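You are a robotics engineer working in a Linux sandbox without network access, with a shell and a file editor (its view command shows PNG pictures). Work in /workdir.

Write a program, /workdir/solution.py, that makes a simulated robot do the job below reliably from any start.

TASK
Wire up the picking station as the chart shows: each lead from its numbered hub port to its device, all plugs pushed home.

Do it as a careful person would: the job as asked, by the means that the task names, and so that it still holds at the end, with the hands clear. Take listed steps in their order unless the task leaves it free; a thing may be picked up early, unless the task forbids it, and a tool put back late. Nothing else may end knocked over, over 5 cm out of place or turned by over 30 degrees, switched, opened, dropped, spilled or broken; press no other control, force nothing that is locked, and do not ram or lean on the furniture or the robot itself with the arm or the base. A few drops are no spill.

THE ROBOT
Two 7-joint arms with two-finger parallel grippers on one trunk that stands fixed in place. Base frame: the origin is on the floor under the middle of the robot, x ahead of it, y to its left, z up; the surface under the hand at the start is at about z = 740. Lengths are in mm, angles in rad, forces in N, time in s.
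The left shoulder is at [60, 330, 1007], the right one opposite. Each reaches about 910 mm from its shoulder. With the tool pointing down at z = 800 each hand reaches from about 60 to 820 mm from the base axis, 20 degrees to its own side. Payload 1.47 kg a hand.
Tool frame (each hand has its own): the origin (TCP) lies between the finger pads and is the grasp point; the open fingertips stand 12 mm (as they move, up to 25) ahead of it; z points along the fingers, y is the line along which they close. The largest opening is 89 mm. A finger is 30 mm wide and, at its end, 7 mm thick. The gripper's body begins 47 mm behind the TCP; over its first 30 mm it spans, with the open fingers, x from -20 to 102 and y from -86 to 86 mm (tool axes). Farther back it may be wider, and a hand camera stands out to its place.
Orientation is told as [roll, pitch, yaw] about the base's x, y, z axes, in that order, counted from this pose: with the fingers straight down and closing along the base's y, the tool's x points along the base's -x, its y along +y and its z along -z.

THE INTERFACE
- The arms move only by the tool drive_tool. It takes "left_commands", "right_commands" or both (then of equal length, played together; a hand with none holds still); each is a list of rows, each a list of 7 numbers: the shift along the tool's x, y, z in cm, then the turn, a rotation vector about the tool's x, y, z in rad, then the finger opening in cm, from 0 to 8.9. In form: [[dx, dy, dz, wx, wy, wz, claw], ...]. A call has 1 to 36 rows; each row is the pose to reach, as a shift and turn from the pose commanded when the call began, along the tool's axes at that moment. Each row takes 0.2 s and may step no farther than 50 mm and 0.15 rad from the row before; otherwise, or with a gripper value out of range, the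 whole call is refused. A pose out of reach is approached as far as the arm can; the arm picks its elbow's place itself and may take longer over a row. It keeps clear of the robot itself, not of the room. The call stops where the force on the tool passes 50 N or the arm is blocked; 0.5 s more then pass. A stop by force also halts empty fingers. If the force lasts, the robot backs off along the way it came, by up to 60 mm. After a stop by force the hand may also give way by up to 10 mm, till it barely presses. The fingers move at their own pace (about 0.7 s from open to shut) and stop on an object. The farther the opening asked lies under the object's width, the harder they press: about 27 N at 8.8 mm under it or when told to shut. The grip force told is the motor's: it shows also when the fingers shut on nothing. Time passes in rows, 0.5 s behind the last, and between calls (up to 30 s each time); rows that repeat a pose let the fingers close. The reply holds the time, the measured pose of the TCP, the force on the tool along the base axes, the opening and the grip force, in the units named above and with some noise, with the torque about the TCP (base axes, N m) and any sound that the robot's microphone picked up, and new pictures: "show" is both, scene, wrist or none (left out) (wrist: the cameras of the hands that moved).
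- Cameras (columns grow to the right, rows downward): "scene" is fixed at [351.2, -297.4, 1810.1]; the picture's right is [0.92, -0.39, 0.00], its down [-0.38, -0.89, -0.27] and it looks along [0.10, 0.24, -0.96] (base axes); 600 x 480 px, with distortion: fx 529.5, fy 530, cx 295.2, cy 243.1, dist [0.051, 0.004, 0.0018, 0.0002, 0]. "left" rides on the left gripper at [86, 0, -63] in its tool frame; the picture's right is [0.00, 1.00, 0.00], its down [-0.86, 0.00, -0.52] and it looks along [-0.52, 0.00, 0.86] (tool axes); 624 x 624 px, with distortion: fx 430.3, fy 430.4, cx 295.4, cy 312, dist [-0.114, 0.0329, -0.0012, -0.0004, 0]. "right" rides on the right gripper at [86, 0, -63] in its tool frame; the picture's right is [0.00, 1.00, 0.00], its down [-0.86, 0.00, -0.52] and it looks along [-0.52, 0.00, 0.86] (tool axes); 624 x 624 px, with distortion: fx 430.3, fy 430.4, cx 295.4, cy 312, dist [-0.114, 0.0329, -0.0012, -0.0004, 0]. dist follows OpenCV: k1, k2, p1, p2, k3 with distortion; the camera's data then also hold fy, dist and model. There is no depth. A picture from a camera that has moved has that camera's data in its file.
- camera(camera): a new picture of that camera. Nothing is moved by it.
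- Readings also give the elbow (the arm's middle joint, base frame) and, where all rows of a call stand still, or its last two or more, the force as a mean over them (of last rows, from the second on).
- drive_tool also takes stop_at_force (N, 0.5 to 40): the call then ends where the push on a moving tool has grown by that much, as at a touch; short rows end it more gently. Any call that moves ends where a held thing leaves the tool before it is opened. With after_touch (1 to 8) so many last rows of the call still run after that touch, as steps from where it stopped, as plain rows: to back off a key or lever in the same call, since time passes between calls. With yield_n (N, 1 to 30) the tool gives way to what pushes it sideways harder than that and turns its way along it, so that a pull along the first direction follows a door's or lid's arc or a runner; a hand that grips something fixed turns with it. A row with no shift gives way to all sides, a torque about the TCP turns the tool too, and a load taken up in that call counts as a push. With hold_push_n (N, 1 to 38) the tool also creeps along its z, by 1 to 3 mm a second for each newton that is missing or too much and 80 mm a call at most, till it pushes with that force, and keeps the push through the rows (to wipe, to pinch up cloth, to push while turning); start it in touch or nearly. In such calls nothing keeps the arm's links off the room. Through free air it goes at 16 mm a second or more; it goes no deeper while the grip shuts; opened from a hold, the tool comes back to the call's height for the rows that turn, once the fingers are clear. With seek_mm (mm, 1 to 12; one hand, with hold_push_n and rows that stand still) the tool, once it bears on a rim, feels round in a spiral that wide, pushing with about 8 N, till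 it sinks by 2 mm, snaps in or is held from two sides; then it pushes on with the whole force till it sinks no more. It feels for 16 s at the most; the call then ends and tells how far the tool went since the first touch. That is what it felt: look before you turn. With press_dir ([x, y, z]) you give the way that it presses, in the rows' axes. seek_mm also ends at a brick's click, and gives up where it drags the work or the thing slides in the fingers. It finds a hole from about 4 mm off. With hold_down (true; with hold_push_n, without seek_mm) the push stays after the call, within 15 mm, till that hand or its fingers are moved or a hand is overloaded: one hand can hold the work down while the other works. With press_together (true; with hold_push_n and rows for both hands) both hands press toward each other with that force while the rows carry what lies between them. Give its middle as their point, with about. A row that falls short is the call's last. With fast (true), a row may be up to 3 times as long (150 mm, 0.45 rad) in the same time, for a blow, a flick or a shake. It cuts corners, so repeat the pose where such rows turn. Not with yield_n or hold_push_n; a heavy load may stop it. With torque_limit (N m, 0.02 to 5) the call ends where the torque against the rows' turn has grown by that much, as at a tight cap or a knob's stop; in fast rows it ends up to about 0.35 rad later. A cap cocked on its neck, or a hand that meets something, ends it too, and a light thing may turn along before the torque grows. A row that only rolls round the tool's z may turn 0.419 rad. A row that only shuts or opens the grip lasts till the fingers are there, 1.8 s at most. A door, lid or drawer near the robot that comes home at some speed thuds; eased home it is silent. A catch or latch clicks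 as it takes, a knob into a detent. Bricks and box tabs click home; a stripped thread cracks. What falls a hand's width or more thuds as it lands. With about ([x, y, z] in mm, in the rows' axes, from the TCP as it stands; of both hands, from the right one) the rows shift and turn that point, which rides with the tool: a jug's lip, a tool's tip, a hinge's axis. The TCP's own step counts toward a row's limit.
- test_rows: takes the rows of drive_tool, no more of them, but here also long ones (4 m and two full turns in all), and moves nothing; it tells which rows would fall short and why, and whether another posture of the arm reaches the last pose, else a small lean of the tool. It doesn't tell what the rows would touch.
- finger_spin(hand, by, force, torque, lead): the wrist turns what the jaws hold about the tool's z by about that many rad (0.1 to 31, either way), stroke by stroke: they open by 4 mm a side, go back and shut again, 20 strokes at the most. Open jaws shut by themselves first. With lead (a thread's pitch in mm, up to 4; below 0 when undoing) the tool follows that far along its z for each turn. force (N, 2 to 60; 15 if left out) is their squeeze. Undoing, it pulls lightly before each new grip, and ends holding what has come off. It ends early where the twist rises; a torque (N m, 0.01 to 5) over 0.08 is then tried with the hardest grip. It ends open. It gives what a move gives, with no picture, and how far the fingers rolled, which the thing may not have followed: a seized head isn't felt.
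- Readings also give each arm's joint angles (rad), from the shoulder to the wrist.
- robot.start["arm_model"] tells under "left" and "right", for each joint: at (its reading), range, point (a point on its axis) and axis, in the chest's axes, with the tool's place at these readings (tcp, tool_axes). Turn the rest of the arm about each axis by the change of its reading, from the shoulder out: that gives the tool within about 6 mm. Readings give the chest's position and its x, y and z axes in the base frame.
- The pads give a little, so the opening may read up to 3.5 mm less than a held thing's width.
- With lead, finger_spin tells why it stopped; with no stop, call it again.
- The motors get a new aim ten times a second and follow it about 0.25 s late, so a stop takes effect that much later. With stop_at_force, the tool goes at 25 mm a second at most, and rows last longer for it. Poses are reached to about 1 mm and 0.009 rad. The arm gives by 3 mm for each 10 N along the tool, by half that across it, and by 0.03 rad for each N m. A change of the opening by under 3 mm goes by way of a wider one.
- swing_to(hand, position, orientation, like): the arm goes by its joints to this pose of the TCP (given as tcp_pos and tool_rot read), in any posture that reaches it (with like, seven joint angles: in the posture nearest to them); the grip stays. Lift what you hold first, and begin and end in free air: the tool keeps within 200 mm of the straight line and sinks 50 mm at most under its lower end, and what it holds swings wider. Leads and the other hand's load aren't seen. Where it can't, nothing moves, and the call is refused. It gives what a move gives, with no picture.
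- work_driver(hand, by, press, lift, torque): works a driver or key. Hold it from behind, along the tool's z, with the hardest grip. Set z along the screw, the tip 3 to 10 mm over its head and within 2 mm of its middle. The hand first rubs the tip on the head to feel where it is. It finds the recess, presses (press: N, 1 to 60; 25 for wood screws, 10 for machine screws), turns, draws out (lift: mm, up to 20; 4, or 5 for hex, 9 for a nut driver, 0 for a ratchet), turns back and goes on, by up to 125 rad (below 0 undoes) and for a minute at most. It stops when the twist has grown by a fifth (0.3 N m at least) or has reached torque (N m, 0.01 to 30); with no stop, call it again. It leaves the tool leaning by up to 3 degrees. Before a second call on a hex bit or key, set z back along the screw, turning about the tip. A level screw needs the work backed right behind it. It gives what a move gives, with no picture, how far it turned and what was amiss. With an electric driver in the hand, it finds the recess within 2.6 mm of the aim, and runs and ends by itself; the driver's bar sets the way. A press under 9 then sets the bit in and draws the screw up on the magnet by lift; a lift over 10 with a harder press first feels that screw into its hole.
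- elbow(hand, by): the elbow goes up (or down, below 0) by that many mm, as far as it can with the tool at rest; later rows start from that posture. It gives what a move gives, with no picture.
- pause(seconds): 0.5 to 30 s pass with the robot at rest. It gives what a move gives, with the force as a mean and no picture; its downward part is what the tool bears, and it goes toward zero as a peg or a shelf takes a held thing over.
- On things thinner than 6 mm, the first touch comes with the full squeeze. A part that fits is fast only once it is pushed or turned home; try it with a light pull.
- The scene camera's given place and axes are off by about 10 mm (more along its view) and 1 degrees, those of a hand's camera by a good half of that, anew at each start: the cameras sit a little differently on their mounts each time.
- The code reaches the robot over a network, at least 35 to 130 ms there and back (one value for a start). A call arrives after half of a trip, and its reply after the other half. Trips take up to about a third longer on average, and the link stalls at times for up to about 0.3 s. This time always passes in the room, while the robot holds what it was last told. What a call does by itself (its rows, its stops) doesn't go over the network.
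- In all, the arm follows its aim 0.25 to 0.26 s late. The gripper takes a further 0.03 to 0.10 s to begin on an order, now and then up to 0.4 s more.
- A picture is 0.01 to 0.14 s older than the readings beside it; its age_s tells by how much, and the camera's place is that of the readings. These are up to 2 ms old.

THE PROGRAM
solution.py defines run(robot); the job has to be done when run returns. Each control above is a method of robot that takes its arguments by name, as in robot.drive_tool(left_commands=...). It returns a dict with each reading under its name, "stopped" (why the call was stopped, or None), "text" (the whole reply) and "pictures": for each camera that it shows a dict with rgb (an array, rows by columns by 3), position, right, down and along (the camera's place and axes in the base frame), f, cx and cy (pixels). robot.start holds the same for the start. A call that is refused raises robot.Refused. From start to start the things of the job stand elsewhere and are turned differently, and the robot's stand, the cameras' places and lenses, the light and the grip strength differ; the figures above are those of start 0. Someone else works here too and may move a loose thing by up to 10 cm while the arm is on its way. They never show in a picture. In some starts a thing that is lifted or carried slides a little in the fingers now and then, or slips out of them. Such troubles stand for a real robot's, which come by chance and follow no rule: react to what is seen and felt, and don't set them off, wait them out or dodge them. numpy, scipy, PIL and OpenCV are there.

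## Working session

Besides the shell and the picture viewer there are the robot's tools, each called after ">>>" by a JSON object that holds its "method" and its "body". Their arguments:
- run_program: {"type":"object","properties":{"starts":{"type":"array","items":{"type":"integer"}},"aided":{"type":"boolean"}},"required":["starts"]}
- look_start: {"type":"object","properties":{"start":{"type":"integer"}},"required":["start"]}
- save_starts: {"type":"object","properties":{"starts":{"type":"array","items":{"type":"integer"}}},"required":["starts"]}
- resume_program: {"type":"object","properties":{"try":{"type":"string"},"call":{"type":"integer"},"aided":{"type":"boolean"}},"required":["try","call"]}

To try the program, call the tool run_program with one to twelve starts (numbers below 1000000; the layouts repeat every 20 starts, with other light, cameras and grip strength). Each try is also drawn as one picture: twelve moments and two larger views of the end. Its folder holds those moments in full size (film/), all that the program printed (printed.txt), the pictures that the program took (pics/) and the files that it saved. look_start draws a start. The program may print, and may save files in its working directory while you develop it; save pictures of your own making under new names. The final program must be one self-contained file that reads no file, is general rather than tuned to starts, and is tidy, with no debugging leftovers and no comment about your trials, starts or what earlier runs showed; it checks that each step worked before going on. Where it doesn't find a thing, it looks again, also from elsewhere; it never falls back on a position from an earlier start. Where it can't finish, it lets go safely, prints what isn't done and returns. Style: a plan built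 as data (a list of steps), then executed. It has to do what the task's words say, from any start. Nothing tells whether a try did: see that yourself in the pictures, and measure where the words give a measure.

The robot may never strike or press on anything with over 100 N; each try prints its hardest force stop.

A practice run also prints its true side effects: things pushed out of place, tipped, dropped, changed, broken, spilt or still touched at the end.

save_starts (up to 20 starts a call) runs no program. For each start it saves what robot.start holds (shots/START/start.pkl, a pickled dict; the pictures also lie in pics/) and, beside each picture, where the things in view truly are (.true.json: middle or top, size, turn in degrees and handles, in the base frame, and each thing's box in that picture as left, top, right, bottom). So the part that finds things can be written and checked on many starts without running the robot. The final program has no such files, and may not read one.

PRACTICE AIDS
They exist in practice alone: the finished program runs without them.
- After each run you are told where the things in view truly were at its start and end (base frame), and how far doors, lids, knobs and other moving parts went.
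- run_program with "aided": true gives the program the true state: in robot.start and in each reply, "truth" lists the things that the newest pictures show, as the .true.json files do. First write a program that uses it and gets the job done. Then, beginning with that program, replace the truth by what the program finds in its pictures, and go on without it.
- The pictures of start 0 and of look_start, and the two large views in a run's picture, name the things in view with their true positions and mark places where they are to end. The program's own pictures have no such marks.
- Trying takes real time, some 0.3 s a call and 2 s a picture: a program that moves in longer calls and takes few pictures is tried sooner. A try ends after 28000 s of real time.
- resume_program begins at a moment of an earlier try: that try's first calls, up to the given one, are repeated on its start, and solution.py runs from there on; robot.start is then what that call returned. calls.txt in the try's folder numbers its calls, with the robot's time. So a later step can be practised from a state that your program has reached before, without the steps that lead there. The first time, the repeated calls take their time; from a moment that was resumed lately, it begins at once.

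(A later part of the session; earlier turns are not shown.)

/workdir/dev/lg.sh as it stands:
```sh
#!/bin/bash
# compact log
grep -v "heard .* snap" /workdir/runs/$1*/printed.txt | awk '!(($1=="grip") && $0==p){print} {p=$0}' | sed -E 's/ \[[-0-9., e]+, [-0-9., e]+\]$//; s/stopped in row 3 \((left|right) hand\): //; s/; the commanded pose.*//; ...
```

>>> {"method": "run_program", "body": {"starts": [93,99,86,95]}}

```text
start 93: the program ran to its end; ended at 671 s after 252 calls; force stops 0; side effects: none; picture: runs/019_start93/film.png
truly, at the start (base frame, mm): blue lead middle [344.0, 272.0, 742.0]; blue plug middle [303.0, 159.0, 746.0], turned 171.0 degrees; blue plug middle [347.0, 152.0, 746.0], turned 171.0 degrees; red lead middle [499.0, 260.0, 742.0]; red plug middle [475.0, 141.0, 746.0], turned 179.0 degrees; red plug middle [519.0, 141.0, 746.0], turned 179.0 degrees; green lead middle [309.0, 32.0, 742.0]; green plug middle [273.0, -85.0, 746.0], turned 173.0 degrees; green plug middle [317.0, -91.0, 746.0], turned 173.0 degrees; orange lead middle [462.0, -144.0, 742.0]; orange plug middle [468.0, -24.0, 746.0], turned -14.0 degrees; orange plug middle [511.0, -34.0, 746.0], turned -13.0 degrees; white lead middle [282.0, -377.0, 742.0]; white plug middle [313.0, -258.0, 746.0], turned -25.0 degrees; white plug middle [353.0, -277.0, 746.0], turned -25.0 degrees; yellow lead middle [503.0, -313.0, 742.0]
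truly, at the end (base frame, mm): blue lead middle [449.0, 177.0, 772.0]; blue plug middle [530.0, 19.0, 785.0], turned -90.0 degrees; blue plug middle [530.0, 335.0, 785.0], turned -89.0 degrees; red lead middle [421.0, 156.0, 762.0]; red plug middle [531.0, 65.0, 785.0], turned -90.0 degrees; red plug middle [531.0, 245.0, 785.0], turned -90.0 degrees; green lead middle [421.0, 66.0, 764.0]; green plug middle [532.0, -27.0, 785.0], turned -90.0 degrees; green plug middle [532.0, 155.0, 785.0], turned -90.0 degrees; orange lead middle [435.0, -194.0, 767.0]; orange plug middle [531.0, -119.0, 785.0], turned -90.0 degrees; orange plug middle [531.0, -255.0, 785.0], turned -91.0 degrees; white lead middle [435.0, -209.0, 775.0]; white plug middle [533.0, -73.0, 785.0], turned -90.0 degrees; white plug middle [533.0, -345.0, 785.0], turned -90.0 degrees; yellow lead middle [438.0, -299.0, 763.0]
 followed 186 {} 9.8
  grip HUB 1 left sides (-6.5, 0) 27.0 [417.89 149.11 767.59   0.     0.     1.95] 1.08 2.63 True
  gripped [ 0.71 -0.71  0.21  0.    0.    0.  ] 16.6 [ 0.05 -0.08  0.07]
   heard 193 snap
  pushed [ 0.62  0.5   0.2  -0.01 -0.01 -0.  ] [-0.6 -0.4 -0.1] snap True
== make_room ('blue',) call 195 t 496.4
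  room #196 gr[-272.1, -34.9, 6.5]r0.00p0.00h-100m0.18 gr[-228.5, -39.9, 6.5]r0.00p0.00h-99m0.21
== wire ('blue', ('HUB 2', 'BIN CAMERA')) call 196 t 498.3
  overview #197 bl[-242.1, 208.9, 6.5]r0.00p0.00h-98m0.20
  close #200 bl[-242.4, 209.5, 6.5]r0.00p0.00h-96m0.13
  followed 200 {} 8.6
  grip HUB 2 left sides (-6.5, 0) 27.0 [302.83 165.21 767.59   0.     0.     1.47] 0.73 2.36 True
  gripped [ 0.57 -0.01 -0.39  0.   -0.    0.  ] 16.7 [-0.23  0.11  0.25]
   heard 207 snap
  pushed [ 0.91  0.23  0.2  -0.01 -0.01 -0.  ] [-0.9  0.6  0.1] snap True
== make_room ('green',) call 209 t 536.7
  room #210 
== wire ('green', ('HUB 3', 'ARM LINK')) call 210 t 538.3
  overview #211 gr[-272.5, -34.4, 6.5]r0.00p0.00h-100m0.20 gr[-228.3, -39.5, 6.5]r0.00p0.00h-98m0.20
  swing left [ 379.1   508.1  1079.8     0.     -0.      3.14] [ 0.53 -0.59 -0.76  2.07 -0.39  1.52 -0.12]
  close #216 gr[-227.1, -39.4, 6.5]r0.00p0.00h-97m0.10 gr[-270.9, -34.3, 6.5]r0.00p0.00h-97m0.13
  followed 216 {} 15.8
  grip ARM LINK left sides (-6.5, 0) 27.0 [318.52 -83.7  767.59   0.     0.     1.45] 1.43 2.86 True
  gripped [ 0.18 -0.4   1.01  0.    0.   -0.  ] 17.3 [ 0.04 -0.05  0.46]
   heard 224 snap
  pushed [ 1.5   0.13  0.3  -0.01 -0.01  0.  ] [-1.   0.3  1.4] snap True
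  overview #228 gr[-269.0, -32.5, 6.5]r0.00p0.00h-105m0.15
  close #231 gr[-268.9, -32.7, 6.5]r0.00p0.00h-104m0.13
  followed 233 {} 10.9
  grip HUB 3 right sides (-6.5, 0) 27.0 [277.6  -77.11 767.59   0.     0.    -1.81] 1.36 2.97 True
  gripped [-0.4   0.61  0.01  0.   -0.    0.  ] 17.1 [ 0.24 -0.18 -0.15]
   heard 242 snap
  pushed [ 1.7   0.87  0.1  -0.01  0.01  0.01] [-16.5   -3.58   6.3 ] snap True
== inspect () call 244 t 649.7
  inspect BIN CAMERA 0.5 247
  inspect GRIPPER DRIVE 0.2 247
  inspect ARM LINK 0.5 247
  inspect HUB 1 1.0 248
  inspect HUB 2 1.2 248
  inspect HUB 3 0.8 248
  inspect HUB 6 -1.5 250
  inspect HUB 5 -1.8 250
  inspect HUB 4 -1.5 250
  inspect SIGNAL LAMP 0.0 251
  inspect FORCE SENSOR -0.2 251
  inspect WRIST CAMERA -0.5 251
== inspect () call 251 t 669.1
== inspect () call 251 t 669.1
== inspect () call 251 t 669.1
== park () call 251 t 669.1
== end () call 252 t 671.3

start 99: the program ran to its end; ended at 627 s after 240 calls; force stops 0; side effects: none; picture: runs/019_start99/film.png
truly, at the start (base frame, mm): blue lead middle [312.0, 251.0, 742.0]; blue plug middle [314.0, 130.0, 746.0], turned -168.0 degrees; blue plug middle [357.0, 139.0, 746.0], turned -169.0 degrees; red lead middle [379.0, 157.0, 743.0]; red plug middle [404.0, 36.0, 746.0], turned -144.0 degrees; red plug middle [439.0, 62.0, 746.0], turned -144.0 degrees; green lead middle [332.0, -116.0, 742.0]; green plug middle [308.0, -237.0, 746.0], turned 179.0 degrees; green plug middle [352.0, -237.0, 746.0], turned 179.0 degrees; orange lead middle [407.0, -167.0, 742.0]; orange plug middle [408.0, -45.0, 746.0], turned -15.0 degrees; orange plug middle [451.0, -57.0, 746.0], turned -15.0 degrees; white lead middle [349.0, -465.0, 742.0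]; white plug middle [318.0, -345.0, 746.0], turned 4.0 degrees; white plug middle [362.0, -342.0, 746.0], turned 4.0 degrees; yellow lead middle [518.0, -396.0, 742.0]
truly, at the end (base frame, mm): blue lead middle [449.0, 76.0, 772.0]; blue plug middle [531.0, -81.0, 785.0], turned -90.0 degrees; blue plug middle [530.0, 234.0, 785.0], turned -87.0 degrees; red lead middle [424.0, 66.0, 762.0]; red plug middle [531.0, -35.0, 785.0], turned -90.0 degrees; red plug middle [531.0, 145.0, 785.0], turned -90.0 degrees; green lead middle [421.0, -34.0, 764.0]; green plug middle [532.0, -127.0, 784.0], turned -90.0 degrees; green plug middle [532.0, 55.0, 785.0], turned -90.0 degrees; orange lead middle [418.0, -292.0, 762.0]; orange plug middle [531.0, -219.0, 785.0], turned -90.0 degrees; orange plug middle [531.0, -355.0, 785.0], turned -90.0 degrees; white lead middle [436.0, -309.0, 769.0]; white plug middle [533.0, -173.0, 785.0], turned -90.0 degrees; white plug middle [533.0, -445.0, 785.0], turned -90.0 degrees; yellow lead middle [438.0, -396.0, 763.0]
 177 {} 9.0
  grip HUB 1 left sides (-6.5, 0) 27.0 [399.16  40.46 767.7    0.     0.     2.2 ] 1.23 2.97 True
  gripped [ 0.24 -0.06 -0.1   0.   -0.    0.  ] 17.3 [-0.21 -0.12 -0.09]
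   heard 184 snap
  pushed [ 0.32  0.14  0.    0.   -0.01 -0.  ] [-1.3  0.4 -0.8] snap True
== make_room ('blue',) call 186 t 470.0
  room #187 gr[-200.0, -52.0, 6.5]r0.00p0.00h-95m0.15 gr[-237.4, -82.3, 6.5]r0.00p0.00h-91m0.23
== wire ('blue', ('HUB 2', 'BIN CAMERA')) call 187 t 471.8
  overview #188 bl[-229.7, 278.4, 6.5]r0.00p0.00h-94m0.21
  close #191 bl[-229.3, 278.5, 6.5]r0.00p0.00h-90m0.13
  followed 191 {} 8.8
  grip HUB 2 left sides (-6.5, 0) 27.0 [315.56 134.66 767.7    0.     0.     1.57] 0.82 2.65 True
  gripped [ 0.04 -0.56 -0.3   0.    0.    0.01] 17.0 [-0.13 -0.12  0.14]
   heard 198 snap
  pushed [ 0.53  0.24  0.1  -0.01 -0.01 -0.  ] [-0.6 -0.3 -0.2] snap True
== make_room ('green',) call 200 t 510.6
  room #202 
== wire ('green', ('HUB 3', 'ARM LINK')) call 202 t 518.0
  overview #204 gr[-235.6, -80.1, 6.5]r0.00p0.00h-91m0.18 gr[-198.1, -50.4, 6.5]r0.00p0.00h-94m0.18
  close #207 gr[-198.6, -51.4, 6.5]r0.00p0.00h-92m0.12 gr[-235.8, -81.0, 6.5]r0.00p0.00h-88m0.13
  followed 207 {} 12.9
  grip ARM LINK right sides (-6.5, 0) 27.0 [ 346.55 -195.15  767.7     0.      0.      1.54] 0.8 2.58 True
  gripped [-0.25 -0.35  0.3   0.    0.01 -0.  ] 17.1 [ 0.04  0.06 -0.08]
   heard 215 snap
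  pushed [ 0.51  0.85 -0.2   0.01 -0.01  0.  ] [-1.7  1.5 -0.5] snap True
  overview #218 gr[-228.6, -56.0, 6.5]r0.00p0.00h-102m0.15
  close #221 gr[-228.3, -56.5, 6.5]r0.00p0.00h-100m0.12
  followed 222 {} 11.0
  grip HUB 3 right sides (-6.5, 0) 27.0 [ 317.81 -200.16  767.7     0.      0.      1.39] 0.71 2.17 True
  gripped [-0.31  0.16  0.   -0.    0.   -0.  ] 17.2 [ 0.11 -0.54 -0.14]
   heard 230 snap
  pushed [ 0.36  0.17 -0.3  -0.01 -0.01  0.  ] [-1.6 -0.8  0. ] snap True
== inspect () call 232 t 604.8
  inspect BIN CAMERA 0.8 234
  inspect GRIPPER DRIVE 0.8 234
  inspect ARM LINK 0.2 234
  inspect HUB 1 -1.2 236
  inspect HUB 2 -1.0 236
  inspect HUB 3 -1.0 236
  inspect HUB 6 -1.0 237
  inspect HUB 5 -0.8 237
  inspect HUB 4 -0.8 237
  inspect SIGNAL LAMP -1.0 238
  inspect FORCE SENSOR -1.2 238
  inspect WRIST CAMERA -1.0 238
== inspect () call 238 t 622.9
== inspect () call 238 t 622.9
== inspect () call 238 t 622.9
== park () call 238 t 622.9
  swing right [ 378.8  -510.9  1080.6    -0.     -0.01   -3.14] [-1.58 -0.59  0.78  2.06  0.4   1.53 -0.92]
== end () call 240 t 626.6

start 86: the program ran to its end; ended at 860 s after 358 calls; force stops 0; side effects: none; picture: runs/019_start86/film.png
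truly, at the start (base frame, mm): blue lead middle [292.0, 169.0, 744.0]; blue plug middle [233.0, 60.0, 746.0], turned 158.0 degrees; blue plug middle [260.0, 60.0, 746.0], turned 153.0 degrees; red lead middle [353.0, 234.0, 743.0]; red plug middle [335.0, 115.0, 747.0], turned 180.0 degrees; red plug middle [372.0, 116.0, 746.0], turned 180.0 degrees; green lead middle [230.0, -113.0, 742.0]; green plug middle [249.0, -234.0, 746.0], turned -161.0 degrees; green plug middle [291.0, -220.0, 746.0], turned -161.0 degrees; orange lead middle [332.0, -197.0, 742.0]; orange plug middle [333.0, -74.0, 746.0], turned -26.0 degrees; orange plug middle [373.0, -93.0, 746.0], turned -26.0 degrees; white lead middle [312.0, -444.0, 742.0]; white plug middle [266.0, -329.0, 746.0], turned 11.0 degrees; white plug middle [310.0, -321.0, 746.0], turned 11.0 degrees; yellow lead middle [422.0, -388.0, 742.0]
truly, at the end (base frame, mm): blue lead middle [411.0, 121.0, 773.0]; blue plug middle [480.0, -31.0, 786.0], turned -91.0 degrees; blue plug middle [480.0, 285.0, 785.0], turned -88.0 degrees; red lead middle [402.0, 128.0, 764.0]; red plug middle [481.0, 15.0, 785.0], turned -91.0 degrees; red plug middle [481.0, 195.0, 785.0], turned -90.0 degrees; green lead middle [371.0, 17.0, 764.0]; green plug middle [482.0, -77.0, 785.0], turned -90.0 degrees; green plug middle [482.0, 105.0, 785.0], turned -90.0 degrees; orange lead middle [370.0, -253.0, 761.0]; orange plug middle [480.0, -169.0, 785.0], turned -90.0 degrees; orange plug middle [481.0, -305.0, 785.0], turned -90.0 degrees; white lead middle [386.0, -259.0, 769.0]; white plug middle [483.0, -123.0, 785.0], turned -90.0 degrees; white plug middle [483.0, -395.0, 785.0], turned -90.0 degrees; yellow lead middle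 [388.0, -355.0, 763.0]
.5]r0.00p0.00h-92m0.12
  followed 276 {'blue': [127, 312]} 16.6
  grip HUB 1 left sides (-6.5, 0) 27.0 [371.23 160.32 767.55   0.     0.     1.54] 0.93 3.32 True
  gripped [ 0.27  0.48  0.05  0.   -0.   -0.  ] 17.1 [-0.11  0.09  0.45]
   heard 286 snap
  pushed [-0.47 -0.27  0.2   0.   -0.   -0.  ] [-0.9 -2.6 -1. ] snap True
== make_room ('blue',) call 288 t 679.2
  room #289 gr[-178.3, 1.1, 6.5]r0.00p0.00h-30m0.20
== wire ('blue', ('HUB 2', 'BIN CAMERA')) call 289 t 681.0
  overview #290 bl[-258.1, 77.3, 6.5]r0.00p0.00h-143m0.16 bl[-245.1, 84.2, 6.5]r0.00p0.00h14m0.41
  close #295 bl[-258.9, 77.9, 6.5]r0.00p0.00h-141m0.09
  followed 298 {'red': [242]} 18.0
  grip HUB 2 left sides (-6.5, 0) 27.0 [241.02 -17.1  767.55   0.     0.     0.68] 1.05 2.65 True
  gripped [ 0.28 -0.1   1.55 -0.01  0.    0.  ] 17.4 [ 0.12 -0.24 -0.05]
   heard 310 snap
  pushed [-0.51 -0.86  0.6  -0.01 -0.01 -0.01] [-1.3 -2.2 -0.4] snap True
== make_room ('green',) call 312 t 744.1
  room #313 
== wire ('green', ('HUB 3', 'ARM LINK')) call 313 t 745.8
  overview #314 gr[-178.1, 0.2, 6.5]r0.00p0.00h-30m0.16 gr[-247.8, -123.4, 6.5]r0.00p0.00h-60m0.17
  swing left [ 375.1   509.2  1081.5     0.      0.      3.15] [ 0.45 -0.57 -0.71  2.08 -0.36  1.51 -0.16]
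  close #319 gr[-179.0, 1.3, 6.5]r0.00p0.00h-29m0.11
  followed 319 {} 10.0
  grip ARM LINK right sides (-6.5, 0) 27.0 [310.16 -94.36 767.55   0.     0.     2.64] 0.89 2.66 True
  gripped [ 0.34 -0.14 -0.95  0.    0.   -0.  ] 17.3 [-0.06 -0.09  0.19]
   heard 331 snap
  pushed [-0.81 -0.36  0.1   0.01 -0.01  0.  ] [-1.1 -0.7  0.1] snap True
  overview #334 gr[-223.2, -62.7, 6.5]r0.00p0.00h-103m0.18
  close #337 gr[-222.8, -63.1, 6.5]r0.00p0.00h-101m0.11
  followed 338 {} 11.6
  grip HUB 3 right sides (-6.5, 0) 27.0 [ 273.34 -155.62  767.55    0.      0.      1.38] 0.67 2.05 True
  gripped [ 0.06  0.52 -0.15 -0.   -0.    0.  ] 17.0 [0.05 0.26 0.16]
   heard 349 snap
  pushed [-1.15 -0.84 -0.    0.   -0.01  0.01] [-3.1 -0.2 -0.5] snap True
== inspect () call 351 t 842.0
  inspect BIN CAMERA 0.0 353
  inspect GRIPPER DRIVE -0.5 353
  inspect ARM LINK -0.5 353
  inspect HUB 1 0.2 355
  inspect HUB 2 0.2 355
  inspect HUB 3 0.0 355
  inspect HUB 6 0.5 356
  inspect HUB 5 0.8 356
  inspect HUB 4 0.8 356
  inspect SIGNAL LAMP 0.0 357
  inspect FORCE SENSOR 0.0 357
  inspect WRIST CAMERA 0.2 357
== inspect () call 357 t 858.2
== inspect () call 357 t 858.2
== inspect () call 357 t 858.2
== park () call 357 t 858.2
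== end () call 358 t 860.1

start 95: the program ran to its end; ended at 598 s after 227 calls; force stops 0; side effects: none; picture: runs/019_start95/film.png
truly, at the start (base frame, mm): blue lead middle [407.0, 239.0, 742.0]; blue plug middle [369.0, 125.0, 746.0], turned 172.0 degrees; blue plug middle [413.0, 119.0, 746.0], turned 172.0 degrees; red lead middle [518.0, 211.0, 742.0]; red plug middle [536.0, 91.0, 746.0], turned -161.0 degrees; red plug middle [578.0, 106.0, 746.0], turned -161.0 degrees; green lead middle [444.0, 23.0, 742.0]; green plug middle [376.0, -79.0, 746.0], turned 157.0 degrees; green plug middle [417.0, -97.0, 746.0], turned 157.0 degrees; orange lead middle [515.0, -166.0, 742.0]; orange plug middle [539.0, -45.0, 746.0], turned -37.0 degrees; orange plug middle [574.0, -72.0, 746.0], turned -37.0 degrees; white lead middle [475.0, -342.0, 742.0]; white plug middle [423.0, -230.0, 746.0], turned 15.0 degrees; white plug middle [466.0, -219.0, 746.0], turned 14.0 degrees; yellow lead middle [501.0, -452.0, 743.0]
truly, at the end (base frame, mm): blue lead middle [550.0, 126.0, 771.0]; blue plug middle [630.0, 285.0, 785.0], turned -90.0 degrees; red lead middle [522.0, 108.0, 761.0]; red plug middle [631.0, 15.0, 785.0], turned -90.0 degrees; red plug middle [631.0, 195.0, 785.0], turned -90.0 degrees; green lead middle [521.0, 16.0, 764.0]; green plug middle [632.0, 105.0, 785.0], turned -90.0 degrees; orange lead middle [520.0, -253.0, 762.0]; orange plug middle [631.0, -305.0, 785.0], turned -90.0 degrees; white lead middle [536.0, -259.0, 769.0]; white plug middle [633.0, -395.0, 785.0], turned -90.0 degrees; yellow lead middle [537.0, -352.0, 763.0]; yellow plug middle [631.0, -485.0, 785.0], turned -90.0 degrees
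ue
  gripped [ 0.63  0.12  0.34 -0.01  0.    0.  ] 17.3 [0.01 0.06 0.01]
   heard 171 snap
  pushed [-0.63 -0.39 -0.1  -0.   -0.01  0.01] [-1.7  0.4  0.2] snap True
== make_room ('blue',) call 173 t 439.0
  room #174 gr[-268.3, 21.3, 6.5]r0.00p0.00h-117m0.16 gr[-227.5, 4.4, 6.5]r0.00p0.00h-116m0.18
== wire ('blue', ('HUB 2', 'BIN CAMERA')) call 174 t 440.7
  overview #175 bl[-274.2, 224.1, 6.5]r0.00p0.00h-109m0.20
  close #178 bl[-274.1, 223.8, 6.5]r0.00p0.00h-104m0.12
  followed 178 {} 8.9
  grip HUB 2 left sides (-6.5, 0) 27.0 [372.19 130.88 767.56   0.     0.     1.32] 0.98 2.98 True
  gripped [0.11 0.32 0.54 0.   0.   0.  ] 17.1 [ 0.07 -0.02 -0.09]
   heard 186 snap
  pushed [-0.27 -0.06 -0.5   0.   -0.01 -0.  ] [-1.9 -0.3 -0.3] snap True
== make_room ('green',) call 188 t 480.5
  room #189 
== wire ('green', ('HUB 3', 'ARM LINK')) call 189 t 482.2
  overview #190 gr[-226.9, 4.9, 6.5]r0.00p0.00h-115m0.17 gr[-267.3, 22.2, 6.5]r0.00p0.00h-117m0.18
  close #194 gr[-227.7, 4.7, 6.5]r0.00p0.00h-113m0.10 gr[-268.3, 21.8, 6.5]r0.00p0.00h-114m0.14
  followed 194 {'red': [188, 271]} 19.5
  grip ARM LINK left sides (-6.5, 0) 27.0 [419.12 -88.69 767.56   0.     0.     1.17] 1.77 3.56 True
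  gripped [ 0.08 -0.41 -0.06 -0.   -0.    0.  ] 17.3 [ 0.39 -0.04  0.16]
   heard 202 snap
  pushed [ 0.92 -0.32 -0.4   0.   -0.    0.  ] [-0.4 -1.1 -0.4] snap True
  swing left [ 379.1   510.   1078.6     0.01    0.01    3.14] [ 0.45 -0.56 -0.72  2.08 -0.35  1.5  -0.17]
  overview #207 gr[-242.3, 45.3, 6.5]r0.00p0.00h-95m0.16
  close #210 gr[-242.4, 44.8, 6.5]r0.00p0.00h-93m0.11
  followed 210 {'red': [275]} 19.3
  grip HUB 3 right sides (-6.5, 0) 27.0 [402.32 -48.08 767.56   0.     0.     1.51] 1.23 3.05 True
  gripped [-0.32  0.18  0.24  0.    0.01  0.  ] 17.4 [-0.02 -0.09  0.34]
   heard 217 snap
  pushed [ 0.22  0.28  0.2   0.   -0.    0.01] [-1.7 -0.4 -0.3] snap True
== inspect () call 219 t 575.8
  inspect BIN CAMERA -0.2 221
  inspect GRIPPER DRIVE 0.2 221
  inspect ARM LINK -0.5 221
  inspect HUB 1 0.0 223
  inspect HUB 2 0.0 223
  inspect HUB 3 -0.2 223
  inspect HUB 6 0.0 224
  inspect HUB 5 0.0 224
  inspect HUB 4 0.0 224
  inspect SIGNAL LAMP -0.8 225
  inspect FORCE SENSOR -1.0 225
  inspect WRIST CAMERA -0.5 225
== inspect () call 225 t 594.1
== inspect () call 225 t 594.1
== inspect () call 225 t 594.1
== park () call 225 t 594.1
  swing right [ 379.   -508.7  1082.3     0.      0.01   -3.14] [-1.46 -0.56  0.7   2.08  0.35  1.5  -0.85]
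== end () call 227 t 598.0
```

View /workdir/runs/019_start95/film.png

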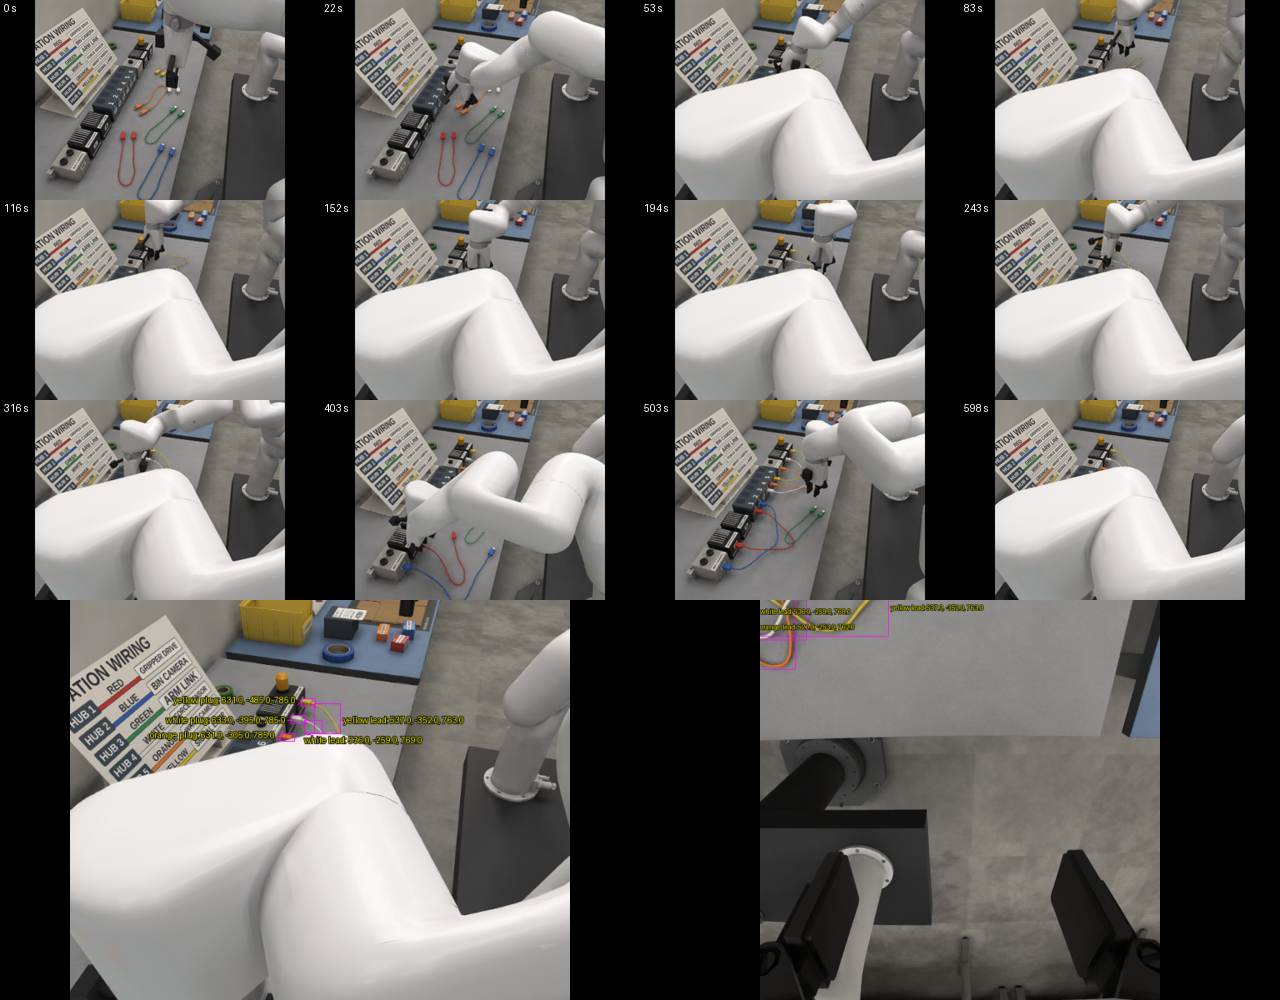

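```bash
cd /workdir/dev; ./lg.sh 019_start86 170 | grep -v "in hand\|gripped\|inspect\|calibration"
```

```text
== measure_station () call 0 t 0.0
station 0.0
station 2.0
station 7.998486160949894
 table 740.1 [ 0. -0.3 0.8] [ 413.5 -199.3 765.1 0. 0. -1.57]
== make_room ('yellow',) call 27 t 71.9
 room #28 gr[-247.1, -130.7]h-73m0.22 gr[-205.2, -117.3]h-71m0.24 wh[-185.5, -222.4]h100m0.17 wh[-228.5, -230.9]h100m0.18 or[-129.2, -0.4]h75m0.42
== wire ('yellow', ('HUB 6', 'SIGNAL LAMP')) call 28 t 78.1
 overview #29 ye[-55.6, -167.9]h92m0.14 ye[-99.3, -169.3]h95m0.15
 close #32 ye[-55.3, -168.9]h91m0.12 ye[-99.2, -170.4]h92m0.12
 grip SIGNAL LAMP right sides (-6.5, 0) 27.0 [ 434.68 -278.93 771.55 0.2 0.17 -1.55] 2.03 3.27 True
 pushed [ 0.95 -1.14 0.18 0. -0. -0.01] [-2.6 -2.3 0. ] snap True
 overview #45 ye[-99.1, -174.1]h91m0.18
 close #48 ye[-98.9, -175.0]h89m0.11
 grip HUB 6 right sides (-6.5, 0) 27.0 [ 395.8 -280.61 767.55 0. 0. -1.6 ] 0.88 2.08 True
 pushed [ 1.31 -0.74 -0.1 0. -0.01 0. ] [-1.7 -1.6 0.4] snap True
== wire ('white', ('FORCE SENSOR',)) call 63 t 156.5
 overview #64 wh[-187.4, -222.0]h87m0.11 wh[-229.6, -229.2]h92m0.14
 close #67 wh[-229.3, -230.0]h94m0.09 wh[-187.1, -222.8]h89m0.10
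 grip FORCE SENSOR right sides (-6.5, 0) 27.0 [ 307.63 -328.26 767.55 0. 0. -1.6 ] 0.89 2.06 True
 pushed [ 1.72 -0.64 0.1 -0. -0.01 -0.01] [-2.6 -2.4 0.6] snap True
== make_room ('orange',) call 80 t 195.9
 room #81 bl[-265.4, 163.5]h-88m0.31 gr[-247.1, -131.1]h-74m0.21 gr[-204.7, -117.7]h-71m0.22 wh[-229.4, -229.3]h92m0.13 wh[-289.5, -25.1]h-72m0.27
 close #84 gr[-205.0, -117.7]h-71m0.12 gr[-246.4, -132.5]h-71m0.12
 grip ARM LINK right boot (-31, 0) 12 [ 279.7 -187.33 766.05 0. 0. 1.91] 1.73 1.73 False
 lay aside at [-214.94 32.28 6.5 ] 5.048745910915171 0
 room #98 bl[-264.5, 162.4]h-92m0.32 gr[-247.2, -127.7]h-77m0.20 gr[-191.6, 14.0]h-65m0.20 wh[-229.6, -229.7]h93m0.12 wh[-285.5, -151.9]h58m0.29
== wire ('orange', ('HUB 5', 'WRIST CAMERA')) call 98 t 233.9
 overview #99 or[-122.3, 8.2]h65m0.13 or[-160.7, 26.5]h67m0.19
 close #102 gr[-191.3, 13.3]h-66m0.17 or[-122.2, 7.4]h64m0.11 or[-160.8, 25.7]h67m0.13
 grip WRIST CAMERA right sides (-6.5, 0) 27.0 [369.75 -97.32 767.55 0. 0. -2.03] 1.04 2.19 True
 pushed [ 0.78 -0.74 0.1 0. -0.01 0. ] [-2.9 -0.1 1.6] snap True
 overview #115 or[-159.7, 26.0]h71m0.18
 close #118 gr[-190.6, 10.0]h-56m0.13 or[-159.4, 25.6]h73m0.12
 grip HUB 5 right sides (8, 0) 27.0 [338.9 -62.35 768.03 0. -0.17 -1.87] 2.04 6.04 False
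 lay aside at [-139.41 25.61 6.5 ] 1.272336964742343 0
 overview #131 or[-141.2, 25.1]h71m0.15
 close #134 gr[-180.6, 1.6]h-36m0.13 or[-141.0, 24.6]h70m0.12
 grip HUB 5 right sides (-6.5, 0) 22 [356.06 -82.28 769.88 -0.2 0. -1.92] 3.43 4.68 True
 pushed [ 0.94 -0.58 -0.96 0. -0.02 0. ] [-16.78 -1.6 6.77] snap True
== make_room ('white',) call 149 t 342.3
 room #150 gr[-180.1, 2.1]h-34m0.12 gr[-247.6, -126.2]h-67m0.20
== wire ('white', ('HUB 4', 'FORCE SENSOR')) call 150 t 344.1
 overview #151 wh[-229.4, -229.1]h92m0.17 wh[-285.1, -152.6]h55m0.31
 close #154 wh[-229.5, -229.2]h94m0.08
 grip HUB 4 right sides (-6.5, 0) 27.0 [ 270.5 -334.62 769.43 -0.2 0. -1.5 ] 1.34 2.65 True
 squared 17.8
 pushed [-11.61 0.97 -1.94 0. -0.01 0.01] [-0.6 -0.5 -0.2] None True
 sought [ 2.79 -1.93 0.86 -0.06 -0.05 0.01] [-7.5 0.97 0.04] snap it sank and bears again, or is held from two sides
== wire ('blue', ('BIN CAMERA',)) call 168 t 400.7
 overview #170 bl[-260.5, 159.6]h-114m0.19 bl[-234.3, 160.1]h-119m0.24
 close #173 bl[-234.2, 159.8]h-117m0.10 bl[-261.3, 159.6]h-113m0.11
 followed 173 {'red': [174]} 21.9
 grip BIN CAMERA left boot (-31, 0) 12 [274.69 88. 766.05 0. 0. 1.1 ] 1.87 5.87 False
blue lead: the fingers did not get down beside the plug
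 overview #181 bl[-260.8, 160.0]h-113m0.21 bl[-234.6, 160.1]h-118m0.24
 close #184 bl[-234.2, 159.7]h-117m0.10 bl[-261.4, 159.5]h-112m0.11
 followed 184 {'red': [175]} 21.1
 grip BIN CAMERA left boot (-31, 0) 12 [274.7 87.89 766.05 0. 0. -2.04] 2.55 6.55 False
blue lead: the fingers did not get down beside the plug
 overview #193 bl[-261.0, 159.5]h-113m0.21 bl[-234.4, 159.9]h-119m0.25
 close #196 bl[-234.4, 159.8]h-117m0.12 bl[-261.5, 159.6]h-112m0.13
 followed 196 {'red': [174]} 21.4
 grip BIN CAMERA left boot (-31, 0) 12 [274.61 87.92 766.05 0. 0. 1.1 ] 1.81 7.31 False
 lay aside at [-224.42 139.77 6.5 ] 4.237662763410739 0
 overview #211 bl[-223.7, 139.2]h-117m0.15 bl[-262.6, 156.0]h-110m0.17
 close #214 bl[-224.0, 139.2]h-116m0.11 bl[-262.7, 155.8]h-108m0.12
 followed 214 {'red': [175]} 21.6
 grip BIN CAMERA left sides (-6.5, 0) 27.0 [273.71 45.64 767.55 0. 0. 1.12] 0.93 2.11 True
 pushed [-0.74 -0.19 -0.1 0. -0.01 -0. ] [-2.4 -2.3 0.8] snap True
== make_room ('red',) call 227 t 542.2
 room #228 bl[-239.9, 215.9]h-102m0.15 gr[-179.8, 0.9]h-34m0.19 gr[-251.0, -129.2]h89m0.29
== wire ('red', ('HUB 1', 'GRIPPER DRIVE')) call 228 t 544.2
 overview #229 re[-139.5, 262.2]h-101m0.24 re[-121.4, 254.9]h-89m0.26
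 close #232 re[-139.9, 262.1]h-101m0.17 re[-121.1, 254.9]h-86m0.19
 followed 233 {'blue': [125, 340]} 18.6
 grip HUB 1 left boot (-31, 0) 12 [356.57 194.22 767.94 -0.2 0. 1.38] 33.54 37.54 False
 lay aside at [-159.86 272.13 6.5 ] 4.522936865580439 0
 overview #246 re[-157.8, 271.6]h-115m0.14 re[-119.6, 265.5]h-85m0.17
 close #249 re[-119.8, 265.5]h-84m0.11 re[-158.2, 271.5]h-113m0.11
 followed 249 {'blue': [127, 340]} 18.5
 grip GRIPPER DRIVE left sides (-6.5, 0) 22 [374.35 172.75 770.35 0. 0. 1.68] 1.36 2.58 True
red lead: the fingers did not get down beside the plug
 overview #256 re[-157.9, 271.6]h-114m0.15 re[-119.5, 265.5]h-85m0.17
 close #259 re[-119.6, 265.6]h-84m0.11 re[-158.1, 271.6]h-112m0.11
 followed 259 {'blue': [128, 340]} 18.3
 grip GRIPPER DRIVE left sides (-6.5, 0) 22 [374.56 172.84 770.35 0. 0. 1.68] 1.36 4.08 True
 pushed [-0.19 -0.94 0.5 -0.01 -0.01 -0. ] [-1.5 -0.3 0.8] snap True
 overview #273 re[-124.4, 252.9]h-94m0.17
 close #276 re[-123.8, 253.2]h-92m0.12
 followed 276 {'blue': [127, 312]} 16.6
 grip HUB 1 left sides (-6.5, 0) 27.0 [371.23 160.32 767.55 0. 0. 1.54] 0.93 3.32 True
 pushed [-0.47 -0.27 0.2 0. -0. -0. ] [-0.9 -2.6 -1. ] snap True
== make_room ('blue',) call 288 t 679.2
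 room #289 gr[-178.3, 1.1]h-30m0.20
== wire ('blue', ('HUB 2', 'BIN CAMERA')) call 289 t 681.0
 overview #290 bl[-258.1, 77.3]h-143m0.16 bl[-245.1, 84.2]h14m0.41
 close #295 bl[-258.9, 77.9]h-141m0.09
 followed 298 {'red': [242]} 18.0
 grip HUB 2 left sides (-6.5, 0) 27.0 [241.02 -17.1 767.55 0. 0. 0.68] 1.05 2.65 True
 pushed [-0.51 -0.86 0.6 -0.01 -0.01 -0.01] [-1.3 -2.2 -0.4] snap True
== make_room ('green',) call 312 t 744.1
 room #313 
== wire ('green', ('HUB 3', 'ARM LINK')) call 313 t 745.8
 overview #314 gr[-178.1, 0.2]h-30m0.16 gr[-247.8, -123.4]h-60m0.17
 swing left [ 375.1 509.2 1081.5 0. 0. 3.15] [ 0.45 -0.57 -0.71 2.08 -0.36 1.51 -0.16]
 close #319 gr[-179.0, 1.3]h-29m0.11
 followed 319 {} 10.0
 grip ARM LINK right sides (-6.5, 0) 27.0 [310.16 -94.36 767.55 0. 0. 2.64] 0.89 2.66 True
 pushed [-0.81 -0.36 0.1 0.01 -0.01 0. ] [-1.1 -0.7 0.1] snap True
 overview #334 gr[-223.2, -62.7]h-103m0.18
 close #337 gr[-222.8, -63.1]h-101m0.11
 followed 338 {} 11.6
 grip HUB 3 right sides (-6.5, 0) 27.0 [ 273.34 -155.62 767.55 0. 0. 1.38] 0.67 2.05 True
 pushed [-1.15 -0.84 -0. 0. -0.01 0.01] [-3.1 -0.2 -0.5] snap True
== park () call 357 t 858.2
== end () call 358 t 860.1
```

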